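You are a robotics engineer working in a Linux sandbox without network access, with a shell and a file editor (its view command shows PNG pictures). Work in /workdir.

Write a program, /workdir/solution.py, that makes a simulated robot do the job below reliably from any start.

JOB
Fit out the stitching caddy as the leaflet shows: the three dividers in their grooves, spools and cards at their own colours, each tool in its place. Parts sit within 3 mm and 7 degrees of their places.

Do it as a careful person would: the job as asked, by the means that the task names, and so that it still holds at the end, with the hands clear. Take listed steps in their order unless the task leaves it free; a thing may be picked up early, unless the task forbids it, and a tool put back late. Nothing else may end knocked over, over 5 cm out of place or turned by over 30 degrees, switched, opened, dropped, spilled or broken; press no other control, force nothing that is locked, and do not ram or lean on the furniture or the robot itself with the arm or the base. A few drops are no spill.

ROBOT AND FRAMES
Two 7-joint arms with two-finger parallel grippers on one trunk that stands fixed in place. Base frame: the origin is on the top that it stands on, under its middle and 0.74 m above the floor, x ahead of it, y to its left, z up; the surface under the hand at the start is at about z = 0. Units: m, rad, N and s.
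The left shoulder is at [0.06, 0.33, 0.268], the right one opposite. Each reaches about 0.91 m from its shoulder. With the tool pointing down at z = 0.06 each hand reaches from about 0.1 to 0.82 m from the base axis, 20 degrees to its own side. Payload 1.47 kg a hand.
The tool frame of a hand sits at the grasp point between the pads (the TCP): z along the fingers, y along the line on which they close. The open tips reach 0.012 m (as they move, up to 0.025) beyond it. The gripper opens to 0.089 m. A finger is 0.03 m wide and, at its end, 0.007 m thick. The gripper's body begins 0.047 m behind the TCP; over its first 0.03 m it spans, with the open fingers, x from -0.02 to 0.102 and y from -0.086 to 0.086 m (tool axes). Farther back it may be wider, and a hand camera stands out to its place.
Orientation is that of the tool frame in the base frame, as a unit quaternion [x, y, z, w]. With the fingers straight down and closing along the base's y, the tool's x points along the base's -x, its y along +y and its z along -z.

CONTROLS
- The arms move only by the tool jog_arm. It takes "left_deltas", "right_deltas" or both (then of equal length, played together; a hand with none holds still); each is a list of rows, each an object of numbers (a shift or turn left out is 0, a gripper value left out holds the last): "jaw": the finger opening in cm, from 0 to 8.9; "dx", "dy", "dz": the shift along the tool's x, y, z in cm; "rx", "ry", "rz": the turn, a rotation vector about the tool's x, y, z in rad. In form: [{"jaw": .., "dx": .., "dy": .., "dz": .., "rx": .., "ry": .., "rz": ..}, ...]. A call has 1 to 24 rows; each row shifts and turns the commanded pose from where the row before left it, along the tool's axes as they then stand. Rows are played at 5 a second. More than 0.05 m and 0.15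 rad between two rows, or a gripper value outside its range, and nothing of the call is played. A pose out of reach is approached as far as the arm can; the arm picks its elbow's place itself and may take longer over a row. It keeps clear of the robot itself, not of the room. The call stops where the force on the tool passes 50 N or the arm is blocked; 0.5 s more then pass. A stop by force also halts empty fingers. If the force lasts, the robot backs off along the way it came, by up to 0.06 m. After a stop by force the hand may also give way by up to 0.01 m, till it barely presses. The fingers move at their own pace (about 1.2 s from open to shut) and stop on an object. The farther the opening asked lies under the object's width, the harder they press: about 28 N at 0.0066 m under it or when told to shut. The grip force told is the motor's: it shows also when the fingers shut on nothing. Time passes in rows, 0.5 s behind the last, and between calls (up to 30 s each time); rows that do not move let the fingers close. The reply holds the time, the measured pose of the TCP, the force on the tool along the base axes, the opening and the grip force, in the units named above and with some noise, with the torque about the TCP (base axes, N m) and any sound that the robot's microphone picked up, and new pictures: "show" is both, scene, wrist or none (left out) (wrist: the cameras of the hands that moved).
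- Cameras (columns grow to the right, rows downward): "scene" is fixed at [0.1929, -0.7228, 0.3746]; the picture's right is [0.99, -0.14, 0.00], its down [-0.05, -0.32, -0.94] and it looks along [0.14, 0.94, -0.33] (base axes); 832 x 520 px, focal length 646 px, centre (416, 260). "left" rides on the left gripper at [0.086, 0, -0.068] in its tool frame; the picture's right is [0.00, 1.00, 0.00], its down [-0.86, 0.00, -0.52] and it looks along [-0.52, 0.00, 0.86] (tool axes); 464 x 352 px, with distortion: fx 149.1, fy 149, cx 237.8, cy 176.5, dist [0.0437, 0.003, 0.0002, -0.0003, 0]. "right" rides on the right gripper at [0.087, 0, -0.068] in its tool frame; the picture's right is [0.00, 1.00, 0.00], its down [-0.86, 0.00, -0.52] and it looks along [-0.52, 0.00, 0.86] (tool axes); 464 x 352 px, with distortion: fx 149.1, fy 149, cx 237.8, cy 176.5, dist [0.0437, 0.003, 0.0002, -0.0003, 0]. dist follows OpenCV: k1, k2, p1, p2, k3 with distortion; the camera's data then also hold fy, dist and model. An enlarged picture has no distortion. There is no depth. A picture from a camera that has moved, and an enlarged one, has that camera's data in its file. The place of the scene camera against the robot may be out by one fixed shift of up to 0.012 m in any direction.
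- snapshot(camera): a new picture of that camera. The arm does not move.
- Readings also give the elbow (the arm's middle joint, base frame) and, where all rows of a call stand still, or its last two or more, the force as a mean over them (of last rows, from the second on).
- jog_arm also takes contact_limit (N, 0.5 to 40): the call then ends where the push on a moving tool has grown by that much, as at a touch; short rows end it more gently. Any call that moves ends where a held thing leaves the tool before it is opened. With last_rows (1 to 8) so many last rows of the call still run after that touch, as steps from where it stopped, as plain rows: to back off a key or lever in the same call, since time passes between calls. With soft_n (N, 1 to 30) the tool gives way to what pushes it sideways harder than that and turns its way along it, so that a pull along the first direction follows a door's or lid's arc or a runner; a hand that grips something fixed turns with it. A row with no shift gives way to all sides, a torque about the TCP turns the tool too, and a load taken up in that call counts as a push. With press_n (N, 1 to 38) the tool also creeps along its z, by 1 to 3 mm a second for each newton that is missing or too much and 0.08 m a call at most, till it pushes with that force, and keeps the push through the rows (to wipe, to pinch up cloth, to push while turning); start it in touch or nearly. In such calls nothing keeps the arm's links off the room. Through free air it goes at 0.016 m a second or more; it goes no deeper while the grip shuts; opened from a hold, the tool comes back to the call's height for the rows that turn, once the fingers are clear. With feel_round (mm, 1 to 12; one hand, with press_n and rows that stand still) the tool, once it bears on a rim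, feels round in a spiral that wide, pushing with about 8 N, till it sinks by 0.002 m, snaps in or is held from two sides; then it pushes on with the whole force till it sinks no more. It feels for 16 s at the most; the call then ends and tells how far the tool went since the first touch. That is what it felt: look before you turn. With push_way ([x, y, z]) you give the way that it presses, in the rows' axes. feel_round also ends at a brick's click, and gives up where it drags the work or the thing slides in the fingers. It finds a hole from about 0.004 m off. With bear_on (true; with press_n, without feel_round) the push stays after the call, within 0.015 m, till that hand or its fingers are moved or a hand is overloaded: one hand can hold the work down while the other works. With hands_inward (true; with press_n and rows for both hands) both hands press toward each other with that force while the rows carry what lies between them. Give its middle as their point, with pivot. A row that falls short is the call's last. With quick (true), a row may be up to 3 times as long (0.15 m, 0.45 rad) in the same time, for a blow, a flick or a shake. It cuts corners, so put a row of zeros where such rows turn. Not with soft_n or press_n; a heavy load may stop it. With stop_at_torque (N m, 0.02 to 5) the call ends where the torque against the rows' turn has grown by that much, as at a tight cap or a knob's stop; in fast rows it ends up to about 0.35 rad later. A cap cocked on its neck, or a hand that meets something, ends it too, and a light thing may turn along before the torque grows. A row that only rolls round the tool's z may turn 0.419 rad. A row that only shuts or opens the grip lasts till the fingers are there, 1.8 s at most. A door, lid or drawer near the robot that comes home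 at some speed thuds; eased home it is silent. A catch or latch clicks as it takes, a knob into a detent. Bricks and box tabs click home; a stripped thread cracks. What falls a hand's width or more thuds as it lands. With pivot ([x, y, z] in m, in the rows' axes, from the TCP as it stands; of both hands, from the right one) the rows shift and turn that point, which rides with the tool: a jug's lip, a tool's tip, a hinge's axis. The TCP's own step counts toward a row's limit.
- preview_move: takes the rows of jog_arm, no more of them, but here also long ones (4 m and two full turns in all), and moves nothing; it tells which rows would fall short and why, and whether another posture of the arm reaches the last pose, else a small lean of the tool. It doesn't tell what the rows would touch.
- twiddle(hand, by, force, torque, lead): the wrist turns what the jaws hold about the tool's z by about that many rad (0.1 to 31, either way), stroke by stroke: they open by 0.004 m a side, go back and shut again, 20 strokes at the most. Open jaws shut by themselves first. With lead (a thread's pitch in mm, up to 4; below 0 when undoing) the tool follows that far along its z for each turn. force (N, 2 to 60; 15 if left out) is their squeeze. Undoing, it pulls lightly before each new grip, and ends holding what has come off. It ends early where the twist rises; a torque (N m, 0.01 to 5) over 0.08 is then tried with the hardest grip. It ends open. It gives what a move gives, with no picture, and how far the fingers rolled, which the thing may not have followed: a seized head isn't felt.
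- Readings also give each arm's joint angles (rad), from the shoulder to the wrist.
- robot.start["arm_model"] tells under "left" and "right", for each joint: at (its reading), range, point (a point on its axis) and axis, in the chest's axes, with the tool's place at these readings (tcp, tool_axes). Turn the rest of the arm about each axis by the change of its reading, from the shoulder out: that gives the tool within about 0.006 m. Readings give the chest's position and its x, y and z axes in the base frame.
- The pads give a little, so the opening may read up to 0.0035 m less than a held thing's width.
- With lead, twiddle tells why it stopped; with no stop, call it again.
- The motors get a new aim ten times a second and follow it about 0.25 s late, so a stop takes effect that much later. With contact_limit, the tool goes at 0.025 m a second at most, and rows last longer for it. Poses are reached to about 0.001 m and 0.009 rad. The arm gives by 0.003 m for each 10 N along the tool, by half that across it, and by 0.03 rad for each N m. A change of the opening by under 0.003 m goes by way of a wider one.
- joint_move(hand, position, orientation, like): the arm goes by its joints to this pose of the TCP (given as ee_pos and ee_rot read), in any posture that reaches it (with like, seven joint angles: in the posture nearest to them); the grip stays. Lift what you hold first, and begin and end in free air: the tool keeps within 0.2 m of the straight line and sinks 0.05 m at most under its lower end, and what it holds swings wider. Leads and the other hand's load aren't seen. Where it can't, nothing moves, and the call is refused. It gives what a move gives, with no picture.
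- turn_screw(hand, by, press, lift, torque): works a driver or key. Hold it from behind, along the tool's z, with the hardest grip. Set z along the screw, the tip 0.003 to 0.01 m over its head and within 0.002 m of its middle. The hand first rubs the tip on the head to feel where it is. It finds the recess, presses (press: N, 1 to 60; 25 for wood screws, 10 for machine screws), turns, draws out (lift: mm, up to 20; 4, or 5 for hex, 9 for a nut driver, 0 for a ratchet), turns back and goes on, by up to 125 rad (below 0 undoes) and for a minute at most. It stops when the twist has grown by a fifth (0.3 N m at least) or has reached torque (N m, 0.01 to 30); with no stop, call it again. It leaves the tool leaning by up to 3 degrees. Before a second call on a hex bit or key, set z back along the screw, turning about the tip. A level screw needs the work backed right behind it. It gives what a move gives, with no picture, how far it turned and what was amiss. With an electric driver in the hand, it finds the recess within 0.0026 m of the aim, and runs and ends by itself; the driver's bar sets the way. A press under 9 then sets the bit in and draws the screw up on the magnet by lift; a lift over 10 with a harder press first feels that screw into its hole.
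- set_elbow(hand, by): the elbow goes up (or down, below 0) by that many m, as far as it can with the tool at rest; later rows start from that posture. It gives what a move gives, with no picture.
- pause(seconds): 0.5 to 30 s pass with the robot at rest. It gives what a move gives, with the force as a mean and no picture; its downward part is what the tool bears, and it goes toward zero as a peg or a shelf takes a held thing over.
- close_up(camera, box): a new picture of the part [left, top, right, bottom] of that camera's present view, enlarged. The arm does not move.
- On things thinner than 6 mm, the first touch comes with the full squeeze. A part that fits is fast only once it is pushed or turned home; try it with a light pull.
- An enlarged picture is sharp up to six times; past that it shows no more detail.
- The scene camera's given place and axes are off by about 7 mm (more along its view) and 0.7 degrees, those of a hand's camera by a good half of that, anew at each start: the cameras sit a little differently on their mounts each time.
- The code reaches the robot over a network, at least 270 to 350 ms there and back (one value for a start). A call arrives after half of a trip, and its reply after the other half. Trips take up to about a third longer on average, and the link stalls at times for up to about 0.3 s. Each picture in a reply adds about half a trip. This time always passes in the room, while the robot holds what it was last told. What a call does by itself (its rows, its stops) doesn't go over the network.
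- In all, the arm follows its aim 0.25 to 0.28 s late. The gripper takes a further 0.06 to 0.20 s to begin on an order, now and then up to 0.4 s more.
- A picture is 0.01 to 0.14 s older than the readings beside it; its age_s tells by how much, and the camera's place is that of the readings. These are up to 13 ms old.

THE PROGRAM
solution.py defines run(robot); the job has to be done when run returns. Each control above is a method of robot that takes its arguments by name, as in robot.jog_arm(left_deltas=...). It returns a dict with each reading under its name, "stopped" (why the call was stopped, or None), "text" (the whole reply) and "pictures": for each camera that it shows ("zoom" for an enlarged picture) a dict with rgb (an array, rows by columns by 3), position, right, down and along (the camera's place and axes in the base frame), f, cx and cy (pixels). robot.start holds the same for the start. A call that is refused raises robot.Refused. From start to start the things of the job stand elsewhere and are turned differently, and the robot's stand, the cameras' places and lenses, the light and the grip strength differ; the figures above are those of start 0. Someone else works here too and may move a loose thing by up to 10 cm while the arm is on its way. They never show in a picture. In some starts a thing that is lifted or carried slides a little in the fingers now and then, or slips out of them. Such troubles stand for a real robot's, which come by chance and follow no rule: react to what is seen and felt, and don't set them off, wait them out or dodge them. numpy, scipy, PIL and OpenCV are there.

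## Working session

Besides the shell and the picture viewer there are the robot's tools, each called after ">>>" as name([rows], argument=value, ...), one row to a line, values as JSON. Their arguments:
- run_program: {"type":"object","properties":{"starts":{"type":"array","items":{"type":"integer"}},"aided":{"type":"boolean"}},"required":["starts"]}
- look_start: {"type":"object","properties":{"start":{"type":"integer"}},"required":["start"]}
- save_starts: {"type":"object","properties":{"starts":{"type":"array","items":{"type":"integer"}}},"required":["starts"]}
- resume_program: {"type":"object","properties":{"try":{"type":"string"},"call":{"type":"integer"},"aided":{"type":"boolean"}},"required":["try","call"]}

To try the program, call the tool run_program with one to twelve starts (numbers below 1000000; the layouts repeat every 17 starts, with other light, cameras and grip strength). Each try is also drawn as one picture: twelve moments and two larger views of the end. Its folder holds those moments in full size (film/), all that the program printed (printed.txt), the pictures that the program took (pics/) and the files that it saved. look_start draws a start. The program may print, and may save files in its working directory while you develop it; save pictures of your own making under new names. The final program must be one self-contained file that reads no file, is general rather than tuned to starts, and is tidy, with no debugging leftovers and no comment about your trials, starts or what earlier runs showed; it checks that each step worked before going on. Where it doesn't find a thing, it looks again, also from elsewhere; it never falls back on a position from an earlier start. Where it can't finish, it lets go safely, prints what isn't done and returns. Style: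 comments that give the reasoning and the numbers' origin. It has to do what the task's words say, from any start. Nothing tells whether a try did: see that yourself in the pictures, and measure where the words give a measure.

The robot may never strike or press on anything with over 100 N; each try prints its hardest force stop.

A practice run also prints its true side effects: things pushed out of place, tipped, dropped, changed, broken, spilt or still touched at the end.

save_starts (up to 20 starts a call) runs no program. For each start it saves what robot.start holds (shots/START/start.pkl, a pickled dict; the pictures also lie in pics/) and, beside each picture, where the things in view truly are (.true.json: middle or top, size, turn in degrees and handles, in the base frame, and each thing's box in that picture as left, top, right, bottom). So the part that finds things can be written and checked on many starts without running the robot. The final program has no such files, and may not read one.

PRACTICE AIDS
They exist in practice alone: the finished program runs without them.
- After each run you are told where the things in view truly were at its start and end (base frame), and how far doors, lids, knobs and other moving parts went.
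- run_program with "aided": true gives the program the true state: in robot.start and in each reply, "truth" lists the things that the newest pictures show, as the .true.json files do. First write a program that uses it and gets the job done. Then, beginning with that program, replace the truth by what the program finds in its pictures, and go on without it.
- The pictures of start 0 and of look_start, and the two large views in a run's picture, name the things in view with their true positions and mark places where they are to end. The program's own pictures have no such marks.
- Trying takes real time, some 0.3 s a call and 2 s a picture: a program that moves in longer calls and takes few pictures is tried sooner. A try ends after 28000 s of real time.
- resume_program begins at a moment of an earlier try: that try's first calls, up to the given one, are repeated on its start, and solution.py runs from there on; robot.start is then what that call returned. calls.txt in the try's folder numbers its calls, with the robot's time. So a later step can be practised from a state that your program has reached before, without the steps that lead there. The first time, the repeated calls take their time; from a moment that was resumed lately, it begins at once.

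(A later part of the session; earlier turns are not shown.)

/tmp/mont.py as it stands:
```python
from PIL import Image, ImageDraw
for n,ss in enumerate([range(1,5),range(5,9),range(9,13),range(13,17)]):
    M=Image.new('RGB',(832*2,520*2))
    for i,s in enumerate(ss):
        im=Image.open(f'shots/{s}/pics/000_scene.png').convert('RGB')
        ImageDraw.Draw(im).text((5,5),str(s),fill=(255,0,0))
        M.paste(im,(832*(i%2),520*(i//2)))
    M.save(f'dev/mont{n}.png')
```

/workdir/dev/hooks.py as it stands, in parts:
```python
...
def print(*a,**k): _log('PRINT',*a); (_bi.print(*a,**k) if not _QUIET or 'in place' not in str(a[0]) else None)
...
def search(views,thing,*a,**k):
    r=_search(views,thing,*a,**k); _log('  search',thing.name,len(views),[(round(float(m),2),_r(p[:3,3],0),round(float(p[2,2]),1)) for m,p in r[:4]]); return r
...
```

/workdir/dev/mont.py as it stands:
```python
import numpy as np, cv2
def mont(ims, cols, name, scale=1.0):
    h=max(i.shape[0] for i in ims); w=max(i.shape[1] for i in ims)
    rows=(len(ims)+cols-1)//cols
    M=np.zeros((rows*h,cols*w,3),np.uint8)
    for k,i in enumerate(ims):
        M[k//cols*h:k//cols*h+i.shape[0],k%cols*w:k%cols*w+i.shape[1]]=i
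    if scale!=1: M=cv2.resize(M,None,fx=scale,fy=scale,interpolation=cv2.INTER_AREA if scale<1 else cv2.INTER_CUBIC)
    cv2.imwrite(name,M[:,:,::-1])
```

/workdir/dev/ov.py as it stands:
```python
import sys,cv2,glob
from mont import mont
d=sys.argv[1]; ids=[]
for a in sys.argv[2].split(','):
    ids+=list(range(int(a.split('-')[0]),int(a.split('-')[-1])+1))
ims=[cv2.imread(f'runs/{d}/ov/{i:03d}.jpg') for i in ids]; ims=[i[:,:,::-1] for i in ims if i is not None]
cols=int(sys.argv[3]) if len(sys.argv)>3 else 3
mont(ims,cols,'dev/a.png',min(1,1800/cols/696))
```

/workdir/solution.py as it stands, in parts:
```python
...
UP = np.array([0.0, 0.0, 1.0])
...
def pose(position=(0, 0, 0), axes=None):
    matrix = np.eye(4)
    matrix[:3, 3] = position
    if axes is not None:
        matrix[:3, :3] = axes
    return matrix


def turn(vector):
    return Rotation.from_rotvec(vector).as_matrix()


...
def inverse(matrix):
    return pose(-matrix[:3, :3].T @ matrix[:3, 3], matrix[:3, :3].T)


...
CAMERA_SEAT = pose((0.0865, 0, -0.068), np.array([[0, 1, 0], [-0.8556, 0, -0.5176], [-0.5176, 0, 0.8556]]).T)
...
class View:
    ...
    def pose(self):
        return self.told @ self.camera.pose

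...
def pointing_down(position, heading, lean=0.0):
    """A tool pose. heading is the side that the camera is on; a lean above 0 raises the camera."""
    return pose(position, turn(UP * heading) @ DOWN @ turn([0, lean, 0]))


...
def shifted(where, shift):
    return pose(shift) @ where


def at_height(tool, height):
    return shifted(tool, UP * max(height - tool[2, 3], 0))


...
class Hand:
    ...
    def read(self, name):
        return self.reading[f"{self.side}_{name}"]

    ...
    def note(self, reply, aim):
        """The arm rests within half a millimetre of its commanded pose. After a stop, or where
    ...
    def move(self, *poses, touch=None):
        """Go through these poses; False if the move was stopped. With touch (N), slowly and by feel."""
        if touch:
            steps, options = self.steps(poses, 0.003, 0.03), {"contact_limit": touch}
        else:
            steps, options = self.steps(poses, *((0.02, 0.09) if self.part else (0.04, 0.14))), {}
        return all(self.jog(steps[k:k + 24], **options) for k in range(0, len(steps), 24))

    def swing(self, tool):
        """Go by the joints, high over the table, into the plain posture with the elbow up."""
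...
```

>>> run_program(starts=[0,1,2,3])

```text
start 0: the program ran to its end; ended at 778 s after 471 calls; force stops 0; side effects: none; picture: runs/012_start0/film.png
truly, at the start (base frame, m): stitching caddy middle [0.317, 0.055, 0.021], turned -84.0 degrees; handle divider middle [0.476, 0.03, 0.037], turned -90.0 degrees; short divider middle [0.43, 0.113, 0.014], turned -90.0 degrees; short divider middle [0.43, -0.053, 0.014], turned -90.0 degrees; silk spool middle [0.299, 0.33, 0.02], turned 86.0 degrees; silk spool middle [0.168, 0.26, 0.02], turned 158.0 degrees; silk spool middle [0.229, 0.229, 0.02], turned 137.0 degrees; silk spool middle [0.308, 0.257, 0.02], turned 162.0 degrees; floss card middle [0.259, -0.203, 0.023], turned -90.0 degrees; floss card middle [0.259, -0.157, 0.023], turned -90.0 degrees; floss card middle [0.331, -0.203, 0.023], turned -90.0 degrees; floss card middle [0.331, -0.157, 0.023], turned -90.0 degrees; barrel pincushion middle [0.449, 0.222, 0.024], turned 96.0 degrees; needle case middle [0.363, -0.246, 0.034], turned -77.0 degrees; steel thimble middle [0.222, -0.247, 0.011], turned -178.0 degrees; caddy leaflet middle [0.629, 0.011, 0.133], turned -89.0 degrees
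truly, at the end (base frame, m): stitching caddy middle [0.313, 0.056, 0.021], turned -84.0 degrees; handle divider middle [0.312, 0.056, 0.045], turned -84.0 degrees; short divider middle [0.308, 0.093, 0.022], turned 6.0 degrees; short divider middle [0.317, 0.018, 0.022], turned 7.0 degrees; silk spool middle [0.338, 0.154, 0.028], turned 60.0 degrees; silk spool middle [0.168, 0.26, 0.02], turned 158.0 degrees; silk spool middle [0.229, 0.229, 0.02], turned 137.0 degrees; silk spool middle [0.27, 0.11, 0.028], turned 132.0 degrees; floss card middle [0.259, -0.203, 0.023], turned -90.0 degrees; floss card middle [0.259, -0.157, 0.023], turned -90.0 degrees; floss card middle [0.331, -0.203, 0.023], turned -90.0 degrees; floss card middle [0.331, -0.157, 0.023], turned -90.0 degrees; barrel pincushion middle [0.278, 0.052, 0.032], turned 58.0 degrees; needle case middle [0.347, 0.076, 0.042], turned -40.0 degrees; steel thimble middle [0.351, 0.041, 0.039], turned -141.0 degrees; folded t-shirt middle [0.345, 0.516, 0.03], turned -89.0 degrees
green spool: it is not where it was
green spool: it is not where it was
green spool: it is not where it was
green spool: it is not where it was
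yellow spool: it is not where it was
yellow spool: it is not where it was
yellow spool: it is not where it was
yellow spool: it is not where it was
red spool: it is not where it was
teal card: no hand can take it there
teal card: no hand can take it there
teal card: no hand can take it there
teal card: no hand can take it there
orange card: no hand can take it there
orange card: no hand can take it there
orange card: no hand can take it there
orange card: no hand can take it there
purple card: no hand can take it there
purple card: no hand can take it there
purple card: no hand can take it there
purple card: no hand can take it there
pink card: no hand can take it there
pink card: no hand can take it there
pink card: no hand can take it there
pink card: no hand can take it there

start 1: the program ran to its end; ended at 653 s after 377 calls; force stops 0; side effects: none; picture: runs/012_start1/film.png
truly, at the start (base frame, m): stitching caddy middle [0.258, 0.024, 0.021], turned -111.0 degrees; handle divider middle [0.476, 0.03, 0.037], turned -90.0 degrees; short divider middle [0.43, 0.113, 0.014], turned -90.0 degrees; short divider middle [0.43, -0.053, 0.014], turned -90.0 degrees; silk spool middle [0.276, 0.325, 0.02], turned 49.0 degrees; silk spool middle [0.207, 0.224, 0.02], turned -156.0 degrees; silk spool middle [0.121, 0.226, 0.02], turned 83.0 degrees; silk spool middle [0.299, 0.202, 0.02], turned -95.0 degrees; floss card middle [0.259, -0.203, 0.023], turned -90.0 degrees; floss card middle [0.259, -0.157, 0.023], turned -90.0 degrees; floss card middle [0.331, -0.203, 0.023], turned -90.0 degrees; floss card middle [0.331, -0.157, 0.023], turned -90.0 degrees; barrel pincushion middle [0.028, 0.084, 0.024], turned -91.0 degrees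; needle case middle [0.083, -0.1, 0.034], turned -6.0 degrees; steel thimble middle [0.263, -0.254, 0.011], turned 158.0 degrees; caddy leaflet middle [0.609, 0.032, 0.133], turned -87.0 degrees
truly, at the end (base frame, m): stitching caddy middle [0.258, 0.025, 0.021], turned -111.0 degrees; handle divider middle [0.258, 0.025, 0.045], turned -111.0 degrees; short divider middle [0.271, 0.061, 0.022], turned -21.0 degrees; short divider middle [0.244, -0.01, 0.022], turned -21.0 degrees; silk spool middle [0.325, 0.102, 0.028], turned -38.0 degrees; silk spool middle [0.312, 0.068, 0.028], turned -75.0 degrees; silk spool middle [0.257, 0.127, 0.028], turned 18.0 degrees; silk spool middle [0.245, 0.094, 0.028], turned -146.0 degrees; floss card middle [0.259, -0.203, 0.023], turned -90.0 degrees; floss card middle [0.259, -0.157, 0.023], turned -90.0 degrees; floss card middle [0.331, -0.203, 0.023], turned -90.0 degrees; floss card middle [0.331, -0.157, 0.023], turned -90.0 degrees; barrel pincushion middle [0.028, 0.084, 0.024], turned -91.0 degrees; needle case middle [0.298, 0.029, 0.042], turned -40.0 degrees; steel thimble middle [0.286, -0.005, 0.039], turned -178.0 degrees; folded t-shirt middle [0.345, 0.516, 0.03], turned -89.0 degrees
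blue spool: it is not where it was
yellow spool: it is not where it was
teal card: no hand can take it there
teal card: no hand can take it there
teal card: no hand can take it there
teal card: no hand can take it there
orange card: no hand can take it there
orange card: no hand can take it there
orange card: no hand can take it there
orange card: no hand can take it there
purple card: no hand can take it there
purple card: no hand can take it there
purple card: no hand can take it there
purple card: no hand can take it there
pink card: no hand can take it there
pink card: no hand can take it there
pink card: no hand can take it there
pink card: no hand can take it there
pincushion: no hand can take it there
pincushion: no hand can take it there
pincushion: no hand can take it there
pincushion: no hand can take it there

start 2: the program ran to its end; ended at 678 s after 416 calls; force stops 0; side effects: none; picture: runs/012_start2/film.png
truly, at the start (base frame, m): stitching caddy middle [0.287, 0.026, 0.021], turned -95.0 degrees; handle divider middle [0.476, 0.03, 0.037], turned -90.0 degrees; short divider middle [0.43, 0.113, 0.014], turned -90.0 degrees; short divider middle [0.43, -0.053, 0.014], turned -90.0 degrees; silk spool middle [0.439, 0.238, 0.02], turned -101.0 degrees; silk spool middle [0.316, 0.186, 0.02], turned 161.0 degrees; silk spool middle [0.389, 0.348, 0.02], turned 63.0 degrees; silk spool middle [0.245, 0.232, 0.02], turned -157.0 degrees; floss card middle [0.259, -0.203, 0.023], turned -90.0 degrees; floss card middle [0.259, -0.157, 0.023], turned -90.0 degrees; floss card middle [0.331, -0.203, 0.023], turned -90.0 degrees; floss card middle [0.331, -0.157, 0.023], turned -90.0 degrees; barrel pincushion middle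 [0.304, 0.287, 0.024], turned -13.0 degrees; needle case middle [0.208, -0.25, 0.034], turned 145.0 degrees; caddy leaflet middle [0.611, -0.015, 0.133], turned -90.0 degrees; folded t-shirt middle [0.346, 0.516, 0.03], turned -89.0 degrees
truly, at the end (base frame, m): stitching caddy middle [0.287, 0.026, 0.021], turned -94.0 degrees; handle divider middle [0.287, 0.026, 0.045], turned -94.0 degrees; short divider middle [0.29, 0.064, 0.022], turned -4.0 degrees; short divider middle [0.284, -0.012, 0.022], turned -5.0 degrees; silk spool middle [0.33, 0.117, 0.028], turned -123.0 degrees; silk spool middle [0.328, 0.082, 0.028], turned 111.0 degrees; silk spool middle [0.399, 0.321, 0.014], turned -15.0 degrees; silk spool middle [0.256, 0.088, 0.028], turned 156.0 degrees; floss card middle [0.259, -0.203, 0.023], turned -90.0 degrees; floss card middle [0.259, -0.157, 0.023], turned -90.0 degrees; floss card middle [0.331, -0.203, 0.023], turned -90.0 degrees; floss card middle [0.331, -0.157, 0.023], turned -90.0 degrees; barrel pincushion middle [0.252, 0.03, 0.032], turned -49.0 degrees; needle case middle [0.324, 0.04, 0.042], turned 110.0 degrees; steel thimble middle [0.161, -0.24, 0.011], turned 179.0 degrees; folded t-shirt middle [0.346, 0.516, 0.03], turned -89.0 degrees
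green spool: it is not where it was
green spool: stopped while carrying: stopped in row 9 (left hand): the held thing left the tool; the commanded pose is now the measured one
yellow spool: it is not where it was
red spool: it is not where it was
red spool: it is not in the fingers as it was
teal card: no hand can take it there
teal card: no hand can take it there
teal card: no hand can take it there
teal card: no hand can take it there
orange card: no hand can take it there
orange card: no hand can take it there
orange card: no hand can take it there
orange card: no hand can take it there
purple card: no hand can take it there
purple card: no hand can take it there
purple card: no hand can take it there
purple card: no hand can take it there
pink card: no hand can take it there
pink card: no hand can take it there
pink card: no hand can take it there
pink card: no hand can take it there
thimble: no hand can take it there
thimble: no hand can take it there
thimble: no hand can take it there
thimble: no hand can take it there

start 3: the program ran to its end; ended at 705 s after 420 calls; force stops 0; side effects: none; picture: runs/012_start3/film.png
truly, at the start (base frame, m): stitching caddy middle [0.305, 0.03, 0.021], turned -90.0 degrees; handle divider middle [0.476, 0.03, 0.037], turned -90.0 degrees; short divider middle [0.43, 0.113, 0.014], turned -90.0 degrees; short divider middle [0.43, -0.053, 0.014], turned -90.0 degrees; silk spool middle [0.396, 0.331, 0.02], turned 81.0 degrees; silk spool middle [0.114, 0.143, 0.02], turned 80.0 degrees; silk spool middle [0.205, 0.262, 0.02], turned -31.0 degrees; silk spool middle [0.291, 0.241, 0.02], turned -41.0 degrees; floss card middle [0.259, -0.203, 0.023], turned -90.0 degrees; floss card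 middle [0.259, -0.157, 0.023], turned -90.0 degrees; floss card middle [0.331, -0.203, 0.023], turned -90.0 degrees; floss card middle [0.331, -0.157, 0.023], turned -90.0 degrees; barrel pincushion middle [0.431, 0.263, 0.024], turned 27.0 degrees; needle case middle [0.193, 0.065, 0.034], turned 63.0 degrees; steel thimble middle [0.478, -0.31, 0.011], turned -30.0 degrees; caddy leaflet middle [0.613, 0.008, 0.133], turned -91.0 degrees
truly, at the end (base frame, m): stitching caddy middle [0.306, 0.031, 0.021], turned -91.0 degrees; handle divider middle [0.306, 0.031, 0.045], turned -91.0 degrees; short divider middle [0.306, 0.069, 0.022], turned -1.0 degrees; short divider middle [0.305, -0.007, 0.022], turned -1.0 degrees; silk spool middle [0.343, 0.126, 0.028], turned 19.0 degrees; silk spool middle [0.114, 0.143, 0.02], turned 80.0 degrees; silk spool middle [0.205, 0.262, 0.02], turned -31.0 degrees; silk spool middle [0.27, 0.09, 0.028], turned -72.0 degrees; floss card middle [0.259, -0.203, 0.023], turned -90.0 degrees; floss card middle [0.259, -0.157, 0.023], turned -90.0 degrees; floss card middle [0.331, -0.203, 0.023], turned -90.0 degrees; floss card middle [0.331, -0.157, 0.023], turned -90.0 degrees; barrel pincushion middle [0.27, 0.032, 0.032], turned -19.0 degrees; needle case middle [0.342, 0.048, 0.042], turned 77.0 degrees; steel thimble middle [0.342, 0.012, 0.039], turned -16.0 degrees; folded t-shirt middle [0.346, 0.516, 0.03], turned -89.0 degrees
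green spool: it is not where it was
green spool: it is not where it was
green spool: it is not where it was
green spool: it is not where it was
yellow spool: it is not where it was
yellow spool: it is not where it was
yellow spool: it is not where it was
yellow spool: it is not where it was
teal card: no hand can take it there
teal card: no hand can take it there
teal card: no hand can take it there
teal card: no hand can take it there
orange card: no hand can take it there
orange card: no hand can take it there
orange card: no hand can take it there
orange card: no hand can take it there
purple card: no hand can take it there
purple card: no hand can take it there
purple card: no hand can take it there
purple card: no hand can take it there
pink card: no hand can take it there
pink card: no hand can take it there
pink card: no hand can take it there
pink card: no hand can take it there
```

```bash
cd /workdir; cat > dev/sumlog.py <<'E'
import sys,re,glob
# one line a part: fits (q), entries, prints
for d in sys.argv[1:]:
  for f in sorted(glob.glob(f'runs/{d}*/log.txt')):
    print('##',f.split('/')[1]); line=''
    for l in open(f):
        n=l[:l.find(']')+1]
        if '=====' in l: 
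            if line: print(line)
            line=n+' '.join(l.split()[2:-2])+':'
        elif 'PLAN' in l: line+=' '+re.search(r'(left|right) [\d.]+',l).group(0)
        elif 'fit#' in l and line:
            m=re.search(r'fit#(\d+) (.*) q=([-\d.]+)',l); line+=(' c' if m[2]=='caddy' else ' #'+m[1]+':')+m[3][-2:]
        elif 'lined' in l: line+=' L'+re.search(r'lined \[([^,]*, [^,]*)',l)[1].replace(' ','')
        elif 'STOP' in l: line+=' S('+re.search(r', ([-\d.]+)\] F',l)[1]+')'
        elif 'feel_round' in l: line+=' FEEL'
        elif 'PRINT' in l: line+=' >'+l.split('PRINT')[1].split(':',1)[-1].strip()[:48]
        elif 'END' in l or 'Error' in l: line+=' '+l.strip()
    print(line)
E
python3 dev/sumlog.py 012 | grep -v "card: >no hand" | cut -c1-260
```

```text
## 012_start0
[45]short divider: left 0.91 #7:95 #8:96 c88 #10:88 c87 #12:86 L0.15,0.23 S(46.9) c76 #14:98 >in place, 0.4 mm and 0.8 degrees off, fit 0.98
[74]short divider: left 1.73 #15:93 #16:95 c88 #18:84 c85 #20:82 L0.05,-0.39 S(72.6) c87 #22:85 L-0.34,0.42 S(47.1) c89 #24:97 >in place, 0.4 mm and 0.3 degrees off, fit 0.97
[123]blue spool: left 1.78 #25:70 #26:67 c90 #28:58 #29:58 c82 #31:55 #32:58 L0.18,-0.12 S(61.9) c68 #34:85 >in place, 0.9 mm and 0.9 degrees off, fit 0.85
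[145]green spool: left 1.6 #35:63 >it is not where it was
[157]green spool: left 1.6 #36:64 >it is not where it was
[168]green spool: left 1.6 #37:62 >it is not where it was
[179]green spool: left 1.6 #38:63 >it is not where it was
[185]yellow spool: left 3.52 #39:63 >it is not where it was
[197]yellow spool: left 3.52 #40:64 >it is not where it was
[208]yellow spool: left 3.52 #41:63 >it is not where it was
[219]yellow spool: left 3.52 #42:63 >it is not where it was
[225]red spool: left 1.62 #43:66 #44:56 >it is not where it was
[239]red spool: left 1.62 #45:66 #46:66 c87 #48:60 #49:72 c87 #51:64 #52:65 L0.17,-0.09 S(61.2) c79 #54:65 >in place, 0.4 mm and 0.1 degrees off, fit 0.65
[267]thimble: right 2.84 #55:72 #56:74 c87 #58:78 c84 #60:73 #61:80 L0.29,0.48 S(60.8) c85 #63:86 >in place, 0.9 mm and 0.2 degrees off, fit 0.86
[300]needle case: right 0.01 #64:99 #65:96 c91 #67:92 c78 #69:85 L-0.59,-0.08 S(79.2) c80 #71:94 >in place, 1.3 mm and 0.4 degrees off, fit 0.94
[330]pincushion: left 1.19 #72:84 #73:84 c91 #75:82 c87 #77:72 #78:72 L-0.13,-0.41 S(52.1) c81 #80:78 >in place, 0.9 mm and 0.1 degrees off, fit 0.78
[355]handle divider: right 2.12 #81:89 #82:93 c87 #84:88 c84 #86:96 L0.03,-0.78 S(110.2) c84 #88:88 L0.72,1.08 S(108.3) FEEL c83 #90:87 L-0.16,-1.24 S(116.0) FEEL c81 #92:90 L-0.32,-0.19 S(104.2) FEEL c84 #94:86 L-0.93,1.0 S(103.4) S(85.4) c89 #96:98 >in place
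## 012_start1
[45]short divider: left 0.87 #7:97 #8:97 c87 #10:87 c87 #12:85 L-0.02,-0.38 S(73.7) c88 #14:85 L-0.09,1.24 S(48.0) c88 #16:99 >in place, 1.0 mm and 0.3 degrees off, fit 0.99
[100]short divider: left 1.3 #17:97 #18:95 c89 #20:85 c88 #22:89 L0.32,-0.12 S(72.9) c88 #24:87 L-0.3,1.1 S(47.2) c85 #26:98 >in place, 0.7 mm and 0.2 degrees off, fit 0.98
[148]blue spool: left 1.84 #27:68 #28:65 >it is not where it was
[162]blue spool: left 1.84 #29:70 #30:66 c89 #32:52 #33:66 c89 #35:59 #36:68 L-0.57,0.11 S(66.3) c87 #38:82 >in place, 0.6 mm and 0.4 degrees off, fit 0.82
[184]green spool: left 3.18 #39:72 #40:69 c82 #42:83 c82 #44:85 L-0.04,0.64 S(82.1) c81 #46:81 L0.17,-0.04 S(58.6) c83 #48:79 >in place, 1.0 mm and 1.2 degrees off, fit 0.79
[212]yellow spool: right 2.02 #49:69 #50:64 >it is not where it was
[227]yellow spool: right 2.02 #51:68 #52:69 c90 #54:72 #55:67 c84 #57:59 #58:68 L-0.39,-0.08 S(58.9) c80 #60:69 >in place, 0.6 mm and 0.8 degrees off, fit 0.69
[248]red spool: left 1.7 #61:67 #62:66 c88 #64:72 #65:69 c85 #67:70 #68:69 L-0.7,-0.07 S(60.1) c79 #70:80 >in place, 0.9 mm and 1.2 degrees off, fit 0.80
[276]thimble: right 2.43 #71:83 #72:80 c85 #74:77 #75:74 c86 #77:81 L-0.9,0.87 S(59.6) c84 #79:91 >in place, 1.2 mm and 1.7 degrees off, fit 0.91
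[309]needle case: left 4.08 #80:99 #81:86 c85 #83:88 c76 #85:85 L-0.31,0.52 S(77.6) c77 #87:88 >in place, 0.4 mm and 0.2 degrees off, fit 0.88
[342]pincushion: >no hand can take it there
[342]pincushion: >no hand can take it there
[342]pincushion: >no hand can take it there
[342]pincushion: >no hand can take it there
[342]handle divider: left 2.37 #88:93 #89:96 c88 #91:86 c84 #93:85 L0.04,0.24 S(87.1) c85 #95:00 >in place, 0.2 mm and 0.8 degrees off, fit 1.00 [377] END cpu 128
## 012_start2
[47]short divider: left 0.9 #8:94 #9:90 c84 #11:71 #12:69 c82 #14:69 #15:69 L0.73,-0.11 S(71.1) c85 #17:75 #18:76 L-0.17,0.84 S(45.3) c82 #20:97 >in place, 0.4 mm and 0.1 degrees off, fit 0.97
[101]short divider: left 1.33 #21:94 #22:82 c85 #24:73 #25:65 c83 #27:64 #28:76 L0.58,-0.57 S(72.7) c82 #30:63 #31:66 L-0.13,-0.98 S(70.8) S(46.4) c87 #33:96 >in place, 0.3 mm and 0.1 degrees off, fit 0.96
[158]blue spool: left 2.06 #34:70 #35:65 c81 #37:53 #38:56 c75 #40:54 #41:54 L-0.0,0.46 S(61.5) c73 #43:77 >in place, 0.7 mm and 0.9 degrees off, fit 0.77
[180]green spool: left 1.56 #44:69 #45:64 >it is not where it was
[194]green spool: left 1.56 #46:70 #47:66 S(116.0) >stopped while carrying: stopped in row 9 (left h
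[217]yellow spool: left 1.76 #48:73 #49:36 >it is not where it was
[230]yellow spool: left 1.74 #50:79 #51:70 c80 #53:58 #54:63 c72 #56:61 #57:63 L-0.33,0.1 S(59.6) c71 #59:88 >in place, 0.4 mm and 0.1 degrees off, fit 0.88
[251]red spool: left 1.59 #60:63 >it is not where it was
[263]red spool: left 1.59 #61:66 #62:67 c79 #64:61 #65:61 c68 #67:47 #68:48 >it is not in the fingers as it was
[289]thimble: >no hand can take it there
[296]thimble: >no hand can take it there
[303]thimble: >no hand can take it there
[310]thimble: >no hand can take it there
[317]needle case: left 1.75 #69:95 #70:91 c81 #72:86 c69 #74:87 L-0.28,-0.17 S(79.0) c68 #76:79 >in place, 1.9 mm and 1.7 degrees off, fit 0.79
[349]pincushion: left 1.19 #77:87 #78:87 c91 #80:58 #81:64 c76 #83:54 #84:59 L0.2,-0.51 S(55.0) c60 #86:80 >in place, 0.8 mm and 0.2 degrees off, fit 0.80
[376]handle divider: right 2.64 #87:90 #88:92 c81 #90:86 c78 #92:86 L-0.24,-0.39 S(91.0) c83 #94:00 >in place, 0.3 mm and 0.5 degrees off, fit 1.00 [416] END cpu 160
## 012_start3
[45]short divider: left 0.91 #7:94 #8:94 c79 #10:78 #11:80 c75 #13:77 #14:79 L0.02,-0.48 S(69.7) c75 #16:79 L-0.47,-0.04 S(71.1) S(61.8) c81 #18:75 #19:79 L-0.44,-0.51 S(69.3) FEEL c81 #21:97 >in place, 0.6 mm and 0.5 degrees off, fit 0.97
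[116]short divider: left 1.33 #22:91 #23:94 c86 #25:76 #26:79 c83 #28:76 #29:81 L-0.32,0.11 S(45.5) c85 #31:96 >in place, 0.6 mm and 0.7 degrees off, fit 0.96
[147]blue spool: left 1.79 #32:73 #33:66 c87 #35:49 #36:59 c82 #38:61 #39:57 L0.58,-0.32 S(59.3) c77 #41:74 >in place, 0.8 mm and 0.2 degrees off, fit 0.74
[172]green spool: left 1.72 #42:62 >it is not where it was
[184]green spool: left 1.72 #43:60 >it is not where it was
[195]green spool: left 1.72 #44:65 >it is not where it was
[206]green spool: left 1.72 #45:62 >it is not where it was
[212]yellow spool: right 2.85 #46:63 >it is not where it was
[225]yellow spool: right 2.85 #47:64 >it is not where it was
[236]yellow spool: right 2.85 #48:65 #49:62 >it is not where it was
[249]yellow spool: right 2.85 #50:65 #51:57 >it is not where it was
[257]red spool: left 1.6 #52:73 #53:70 c84 #55:50 #56:63 c86 #58:56 #59:57 L-0.12,-0.12 S(63.0) c69 #61:70 >in place, 1.2 mm and 0.9 degrees off, fit 0.70
[280]thimble: right 2.35 #62:67 #63:66 c74 #65:78 #66:83 c73 #68:79 L0.06,-0.32 S(58.1) c70 #70:72 >in place, 0.7 mm and 0.3 degrees off, fit 0.72
[303]needle case: left 0.53 #71:91 #72:91 c88 #74:61 #75:95 c86 #77:86 L0.17,0.45 S(77.8) c79 #79:81 >in place, 0.2 mm and 0.6 degrees off, fit 0.81
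[335]pincushion: left 1.17 #80:81 #81:80 c91 #83:78 #84:80 c69 #86:73 #87:73 L-0.52,0.53 S(54.0) c74 #89:75 >in place, 0.8 mm and 0.1 degrees off, fit 0.75
[369]handle divider: left 2.14 #90:88 #91:92 c79 #93:86 c76 #95:89 L-0.29,0.15 S(100.9) c76 #97:88 L-0.77,0.9 S(115.0) S(88.8) c79 #99:00 >in place, 0.4 mm and 0.6 degrees off, fit 1.00 [420] END cpu 145
```

```bash
cd /workdir; python3 dev/ov.py 012_start0 25,26,28,31,34,35,44,55,56,58,60,63 4
```

```text
(no output)
```

View /workdir/dev/a.png

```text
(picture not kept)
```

```bash
cd /workdir; awk '/===== handle/{f=1} f' runs/012_start0/log.txt | cut -c1-210 | sed -n 8,75p; grep -B7 -A4 "left the tool" runs/012_start2/log.txt | cut -c1-260 | head -14
```

```text
[363]   fit#81 handle divider q=0.89 col=0.23 moved [0.3, 0.1, -0.0] rot [-0.0, 0.0, 0.1]
[364] jog r 3  t 588.6 [476.9, 28.5, 112.3] F [-1.0, -0.9, -0.2] o 16.7 0.0 q7 -0.86  
[365]   fit#82 handle divider q=0.93 col=0.19 moved [0.1, 0.1, -0.0] rot [0.0, -0.0, -0.1]
[366] jog r 12 {'contact_limit': 3} t 593.4 [477.0, 29.4, 80.2] F [0.2, 0.3, 0.1] o 16.7 0.1 q7 -0.857  
[367] jog r 1  t 595.0 [476.8, 29.3, 79.9] F [0.3, -0.3, -0.4] o 6.0 26.6 q7 -0.857  
[368] jog r 5 {'contact_limit': 12} t 596.9 [476.6, 28.3, 93.5] F [0.5, 0.8, 0.2] o 6.0 27.1 q7 -0.857  
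[369] jog r 4  t 598.5 [475.5, 27.6, 166.7] F [0.6, 0.7, -0.2] o 6.0 27.0 q7 -0.857  
[370] jog r 9  t 601.1 [318.7, 55.8, 167.6] F [0.2, -0.4, -0.3] o 6.0 27.3 q7 -0.688  
[373]   fit#83 caddy q=0.87 col=0.06 moved [0.7, -0.3, 0.0] rot [-0.0, -0.0, 0.0]
[373]   fit#84 handle divider q=0.88 col=0.44 moved [-0.6, 0.7, -0.4] rot [-0.1, 0.7, 0.5]
[373]   miss [-1.04, 3.19, 79.26] in hand [0.7, 0.7, 80.1] rot [1.0, -0.2, 179.5]
[374] jog r 18 {'contact_limit': 4} t 608.5 [317.6, 55.5, 118.5] F [0.0, 0.3, -0.7] o 6.0 27.1 q7 -0.648  
[377]   fit#85 caddy q=0.84 col=-0.02 moved [-0.4, -0.1, 0.0] rot [-0.0, -0.0, -0.0]
[377]   fit#86 handle divider q=0.96 col=0.31 moved [-0.2, 0.1, -0.5] rot [0.1, 0.4, -0.0]
[377]   miss [-0.3, 1.33, 29.95] in hand [0.9, 0.8, 80.6] rot [1.6, -0.1, 179.5]
[378] jog r 1 {'contact_limit': 4} t 612.2 [317.6, 55.9, 118.7] F [-0.3, 0.3, -0.5] o 6.0 26.6 q7 -0.642  
[379] jog r 1 {'contact_limit': 4} t 613.2 [316.6, 55.8, 119.2] F [-0.5, 0.4, -0.9] o 6.0 27.0 q7 -0.641  
[380] jog r 1 {'contact_limit': 4} t 614.2 [317.8, 55.5, 119.1] F [1.0, -0.3, 0.1] o 6.0 26.7 q7 -0.642  
[381] jog r 1 {'contact_limit': 4} t 615.3 [317.6, 55.5, 119.0] F [-0.3, -0.6, -0.2] o 6.0 26.4 q7 -0.642  
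[382] jog r 1 {'contact_limit': 4} t 616.3 [317.7, 55.5, 119.1] F [0.8, 0.3, -1.2] o 6.0 26.9 q7 -0.642  
[383] jog r 1 {'contact_limit': 4} t 617.4 [318.2, 55.7, 118.9] F [-0.1, -0.1, -0.7] o 6.0 26.0 q7 -0.653  
[384] jog r 1 {'contact_limit': 4} t 618.4 [316.8, 55.3, 118.4] F [-0.2, 0.6, -1.0] o 6.0 26.7 q7 -0.63  
[385] jog r 1 {'contact_limit': 4} t 619.5 [319.0, 55.6, 119.1] F [0.6, -1.0, 0.2] o 6.0 26.9 q7 -0.663  
[386] jog r 1 {'contact_limit': 4} t 620.5 [316.9, 54.6, 118.1] F [0.6, -0.2, -0.5] o 6.0 26.5 q7 -0.628  
[387] jog r 1 {'contact_limit': 4} t 621.5 [318.4, 55.5, 118.7] F [-0.1, -0.6, -0.6] o 6.0 27.0 q7 -0.651  
[388] jog r 1 {'contact_limit': 4} t 622.5 [317.0, 55.4, 118.3] F [-0.3, 0.4, -1.6] o 6.0 27.0 q7 -0.634  
[389] jog r 1 {'contact_limit': 4} t 624.3 [316.4, 55.6, 118.1] F [1.1, -0.3, 0.2] o 6.0 26.5 q7 -0.642  
[389]   lined [0.03, -0.78, 29.54]
[390] jog r 11 {'contact_limit': 4} t 626.2 [316.6, 55.3, 110.2] F [0.5, 0.5, 0.3] o 6.0 26.8 q7 -0.637 STOP stopped in row 5 (right hand): the force 
[391] jog r 1  t 628.0 [318.0, 55.0, 119.3] F [-0.6, -0.2, -0.5] o 6.0 26.5 q7 -0.642  
[392] jog r 2 {'contact_limit': 4} t 629.3 [317.8, 55.0, 119.2] F [0.3, -0.1, 0.4] o 6.0 27.2 q7 -0.642  
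[395]   fit#87 caddy q=0.84 col=-0.06 moved [0.3, 0.2, 0.0] rot [-0.0, -0.0, -0.0]
[395]   fit#88 handle divider q=0.88 col=0.35 moved [0.3, 0.1, -0.9] rot [0.1, 0.2, 0.0]
[395]   miss [0.91, 0.96, 29.94] in hand [0.6, 0.9, 81.5] rot [1.9, 0.1, 179.5]
[396] jog r 1 {'contact_limit': 4} t 633.2 [317.8, 56.0, 120.3] F [0.1, -0.4, 0.1] o 6.0 26.1 q7 -0.642  
[397] jog r 1 {'contact_limit': 4} t 634.2 [318.7, 55.6, 119.6] F [0.4, 0.5, -1.9] o 6.0 26.5 q7 -0.649  
[398] jog r 1 {'contact_limit': 4} t 635.2 [318.5, 55.1, 120.0] F [0.0, 0.1, -0.9] o 6.0 27.2 q7 -0.644  
[399] jog r 1 {'contact_limit': 4} t 636.3 [318.6, 55.8, 119.4] F [0.9, 0.0, -0.5] o 6.0 27.1 q7 -0.648  
[400] jog r 1 {'contact_limit': 4} t 637.4 [317.6, 56.4, 120.8] F [0.6, -0.3, -1.2] o 6.0 27.1 q7 -0.637  
[401] jog r 1 {'contact_limit': 4} t 638.4 [317.0, 56.4, 120.1] F [-0.2, -0.1, -1.6] o 6.0 26.7 q7 -0.625  
[402] jog r 1 {'contact_limit': 4} t 639.5 [316.9, 56.3, 119.9] F [-0.9, 0.2, 0.2] o 6.0 26.7 q7 -0.63  
[403] jog r 1 {'contact_limit': 4} t 640.5 [316.9, 56.3, 120.0] F [0.2, 0.2, -0.5] o 6.0 26.8 q7 -0.63  
[404] jog r 1 {'contact_limit': 4} t 641.5 [316.9, 56.3, 119.9] F [0.6, -0.1, -0.2] o 6.0 26.7 q7 -0.625  
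[405] jog r 1 {'contact_limit': 4} t 642.6 [318.1, 56.1, 120.2] F [-0.1, -0.1, -1.1] o 6.0 26.9 q7 -0.637  
[406] jog r 1 {'contact_limit': 4} t 643.6 [316.8, 56.2, 120.9] F [0.1, 0.3, 0.5] o 6.0 26.7 q7 -0.63  
[407] jog r 1 {'contact_limit': 4} t 644.7 [318.1, 55.9, 120.5] F [0.0, -1.0, -0.6] o 6.0 26.8 q7 -0.639  
[407]   lined [0.72, 1.08, 31.25]
[408] jog r 11 {'contact_limit': 4} t 646.8 [318.3, 55.9, 108.3] F [0.0, 0.1, 0.6] o 6.0 26.4 q7 -0.634 STOP stopped in row 6 (right hand): the force 
[409] jog r 2 {'press_n': 6, 'feel_round': 2} t 664.2 [315.7, 53.9, 104.6] F [2.2, 0.4, 3.6] o 6.0 26.5 q7 -0.611  
[409]    TEXT ['the right tool went since the first touch: [-0.0022, -0.0036, -0.001]']
[410] jog r 1  t 665.2 [314.8, 53.5, 116.7] F [2.7, -0.5, -1.0] o 6.0 26.9 q7 -0.625  
[411] jog r 3 {'contact_limit': 4} t 666.6 [315.8, 56.2, 119.6] F [-0.6, -0.5, -0.7] o 6.0 26.5 q7 -0.646  
[414]   fit#89 caddy q=0.83 col=-0.03 moved [-0.9, -1.1, 0.0] rot [-0.0, -0.0, 0.2]
[414]   fit#90 handle divider q=0.87 col=0.28 moved [0.1, 0.1, -0.7] rot [0.1, -0.3, -0.0]
[414]   miss [1.23, -0.45, 29.46] in hand [0.6, 1.0, 82.3] rot [1.5, 0.2, 179.5]
[415] jog r 1 {'contact_limit': 4} t 670.0 [315.0, 57.0, 120.8] F [0.1, 0.6, -1.1] o 6.0 26.4 q7 -0.648  
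[416] jog r 1 {'contact_limit': 4} t 671.0 [315.7, 56.3, 120.3] F [-0.2, -0.1, -1.0] o 6.0 27.2 q7 -0.658  
[417] jog r 1 {'contact_limit': 4} t 672.1 [314.8, 57.0, 120.6] F [-0.2, -0.4, -0.2] o 6.0 26.6 q7 -0.653  
[418] jog r 1 {'contact_limit': 4} t 673.1 [314.6, 56.8, 120.2] F [-0.1, 0.6, -0.8] o 6.0 26.9 q7 -0.642  
[419] jog r 1 {'contact_limit': 4} t 674.1 [315.5, 56.4, 120.5] F [-0.4, 0.4, -1.4] o 6.0 26.7 q7 -0.66  
[420] jog r 1 {'contact_limit': 4} t 675.2 [314.1, 56.9, 119.9] F [0.3, -0.4, -0.4] o 6.0 26.5 q7 -0.646  
[421] jog r 1 {'contact_limit': 4} t 676.4 [313.6, 56.7, 120.3] F [-0.2, 1.1, -0.1] o 6.0 27.2 q7 -0.637  
[422] jog r 1 {'contact_limit': 4} t 677.4 [314.6, 56.7, 121.0] F [-0.9, 0.4, 0.0] o 6.0 27.2 q7 -0.653  
[423] jog r 1 {'contact_limit': 4} t 678.4 [313.7, 56.8, 120.5] F [0.2, -0.8, -0.7] o 6.0 27.1 q7 -0.642  
[424] jog r 1 {'contact_limit': 4} t 679.5 [314.8, 56.6, 120.8] F [0.2, 0.5, -1.0] o 6.0 27.2 q7 -0.66  
[425] jog r 1 {'contact_limit': 4} t 680.5 [315.2, 56.5, 120.5] F [-0.6, -0.2, -0.2] o 6.0 26.5 q7 -0.67  
[426] jog r 1 {'contact_limit': 4} t 681.5 [315.3, 56.6, 120.3] F [-0.6, 0.8, 0.3] o 6.0 27.0 q7 -0.66  
[426]   lined [-0.16, -1.24, 30.15]
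[200]   fit#46 green spool q=0.70 col=0.72 moved [-0.0, 0.2, -0.0] rot [0.0, -0.0, -0.0]
[201] jog l 4  t 352.4 [386.7, 349.1, 74.6] F [1.1, 0.1, 0.3] o 40.8 0.0 q7 -0.792  
[202]   fit#47 green spool q=0.66 col=0.75 moved [-0.1, 0.0, -0.0] rot [0.0, -0.0, 0.0]
[203] jog l 9 {'contact_limit': 3} t 356.4 [389.9, 348.4, 53.7] F [0.4, -0.4, -0.1] o 40.8 0.1 q7 -0.805  
[204] jog l 1  t 357.9 [389.8, 348.4, 53.9] F [0.1, 0.8, 0.6] o 28.5 16.8 q7 -0.805  
[205] jog l 5 {'contact_limit': 12} t 359.8 [390.6, 347.7, 68.0] F [0.3, 0.0, 0.0] o 28.5 17.0 q7 -0.794  
[206] jog l 3  t 361.2 [391.4, 346.1, 113.4] F [-0.3, -0.1, -0.1] o 28.5 16.8 q7 -0.775  
[207] jog l 15  t 363.9 [345.7, 216.9, 116.0] F [0.1, -0.5, -0.2] o 21.8 0.0 q7 -0.841 STOP stopped in row 9 (left hand): the held thing left the tool; the commanded pose is now the measured one 
[207]    TEXT ['stopped in row 9 (left hand): the held thing left the tool; the commanded pose is now the measured one']
[207] PRINT green spool: stopped while carrying: stopped in row 9 (left hand): the held thing left the tool; the commanded pose is now the measured one
[212] jog l 1  t 367.3 [345.8, 217.7, 115.4] F [0.2, -0.5, -0.4] o 41.0 0.1 q7 -0.841  
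[213] jog l 3  t 368.8 [345.8, 218.4, 199.7] F [-0.4, 0.6, -0.5] o 41.0 0.1 q7 -0.845  
[217] ===== yellow spool cpu 99
[218] joi l 0  t 374.9 [371.4, 152.9, 238.6] F [0.0, 0.6, -0.4] o 41.0 0.0 q7 0.0  
```

```bash
cd /workdir; cat > dev/exp_lat.py <<'E'

def run(robot):
    import pickle
    h=Hand(robot,'left'); out=[]; rng=np.random.default_rng(0)
    T0=pointing_down((0.33,0.10,0.12),0.6)
    h.swing(at_height(T0,0.2)); h.move(T0)
    def cam():
        p=robot.snapshot(camera='left')['pictures']['left']; R=np.stack([p[k] for k in('right','down','along')],1); u,_,v=np.linalg.svd(R)
        return pose(p['position'],u@v)@inverse(CAMERA_SEAT)
    def rnd(): return pose(T0[:3,3]+rng.uniform(-.002,.002,3),turn(rng.uniform(-.015,.015,3))@T0[:3,:3])
    for k in range(24):
        T=rnd(); h.move(T); out.append(('jog',T,h.tool_reading,cam(),h.reading['clock']))
    for k in range(12):
        T=rnd()
        r=robot.joint_move(hand='left',position=T[:3,3].tolist(),orientation=Rotation.from_matrix(T[:3,:3]).as_quat().tolist(),like=h.read('joint angles'))
        h.note(r,T); out.append(('joint',T,h.tool_reading,cam(),r['clock']))
        T=shifted(T,-UP*0.008); h.move(T,touch=4); out.append(('down',T,h.tool_reading,cam(),h.reading['clock']))
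    pickle.dump(out,open('lat.pkl','wb'))
E
cat src/10* src/20* src/35* src/40* src/60* dev/exp_lat.py > solution.py
```

```text
(no output)
```

>>> run_program(starts=[0], aided=true)

```text
start 0: the program ran to its end; ended at 85 s after 98 calls; force stops 0; side effects: none; picture: runs/013_start0/film.png
truly, at the start (base frame, m): stitching caddy middle [0.317, 0.055, 0.021], turned -84.0 degrees; handle divider middle [0.476, 0.03, 0.037], turned -90.0 degrees; short divider middle [0.43, 0.113, 0.014], turned -90.0 degrees; short divider middle [0.43, -0.053, 0.014], turned -90.0 degrees; silk spool middle [0.299, 0.33, 0.02], turned 86.0 degrees; silk spool middle [0.168, 0.26, 0.02], turned 158.0 degrees; silk spool middle [0.229, 0.229, 0.02], turned 137.0 degrees; silk spool middle [0.308, 0.257, 0.02], turned 162.0 degrees; floss card middle [0.259, -0.203, 0.023], turned -90.0 degrees; floss card middle [0.259, -0.157, 0.023], turned -90.0 degrees; floss card middle [0.331, -0.203, 0.023], turned -90.0 degrees; floss card middle [0.331, -0.157, 0.023], turned -90.0 degrees; barrel pincushion middle [0.449, 0.222, 0.024], turned 96.0 degrees; needle case middle [0.363, -0.246, 0.034], turned -77.0 degrees; steel thimble middle [0.222, -0.247, 0.011], turned -178.0 degrees; caddy leaflet middle [0.629, 0.011, 0.133], turned -89.0 degrees
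truly, at the end (base frame, m): stitching caddy middle [0.317, 0.055, 0.021], turned -84.0 degrees; handle divider middle [0.476, 0.03, 0.037], turned -90.0 degrees; short divider middle [0.43, 0.113, 0.014], turned -90.0 degrees; short divider middle [0.43, -0.053, 0.014], turned -90.0 degrees; silk spool middle [0.299, 0.33, 0.02], turned 86.0 degrees; silk spool middle [0.168, 0.26, 0.02], turned 158.0 degrees; silk spool middle [0.229, 0.229, 0.02], turned 137.0 degrees; silk spool middle [0.308, 0.257, 0.02], turned 162.0 degrees; floss card middle [0.259, -0.203, 0.023], turned -90.0 degrees; floss card middle [0.259, -0.157, 0.023], turned -90.0 degrees; floss card middle [0.331, -0.203, 0.023], turned -90.0 degrees; floss card middle [0.331, -0.157, 0.023], turned -90.0 degrees; barrel pincushion middle [0.449, 0.222, 0.024], turned 96.0 degrees; needle case middle [0.363, -0.246, 0.034], turned -77.0 degrees; steel thimble middle [0.222, -0.247, 0.011], turned -178.0 degrees; caddy leaflet middle [0.629, 0.011, 0.133], turned -89.0 degrees
```

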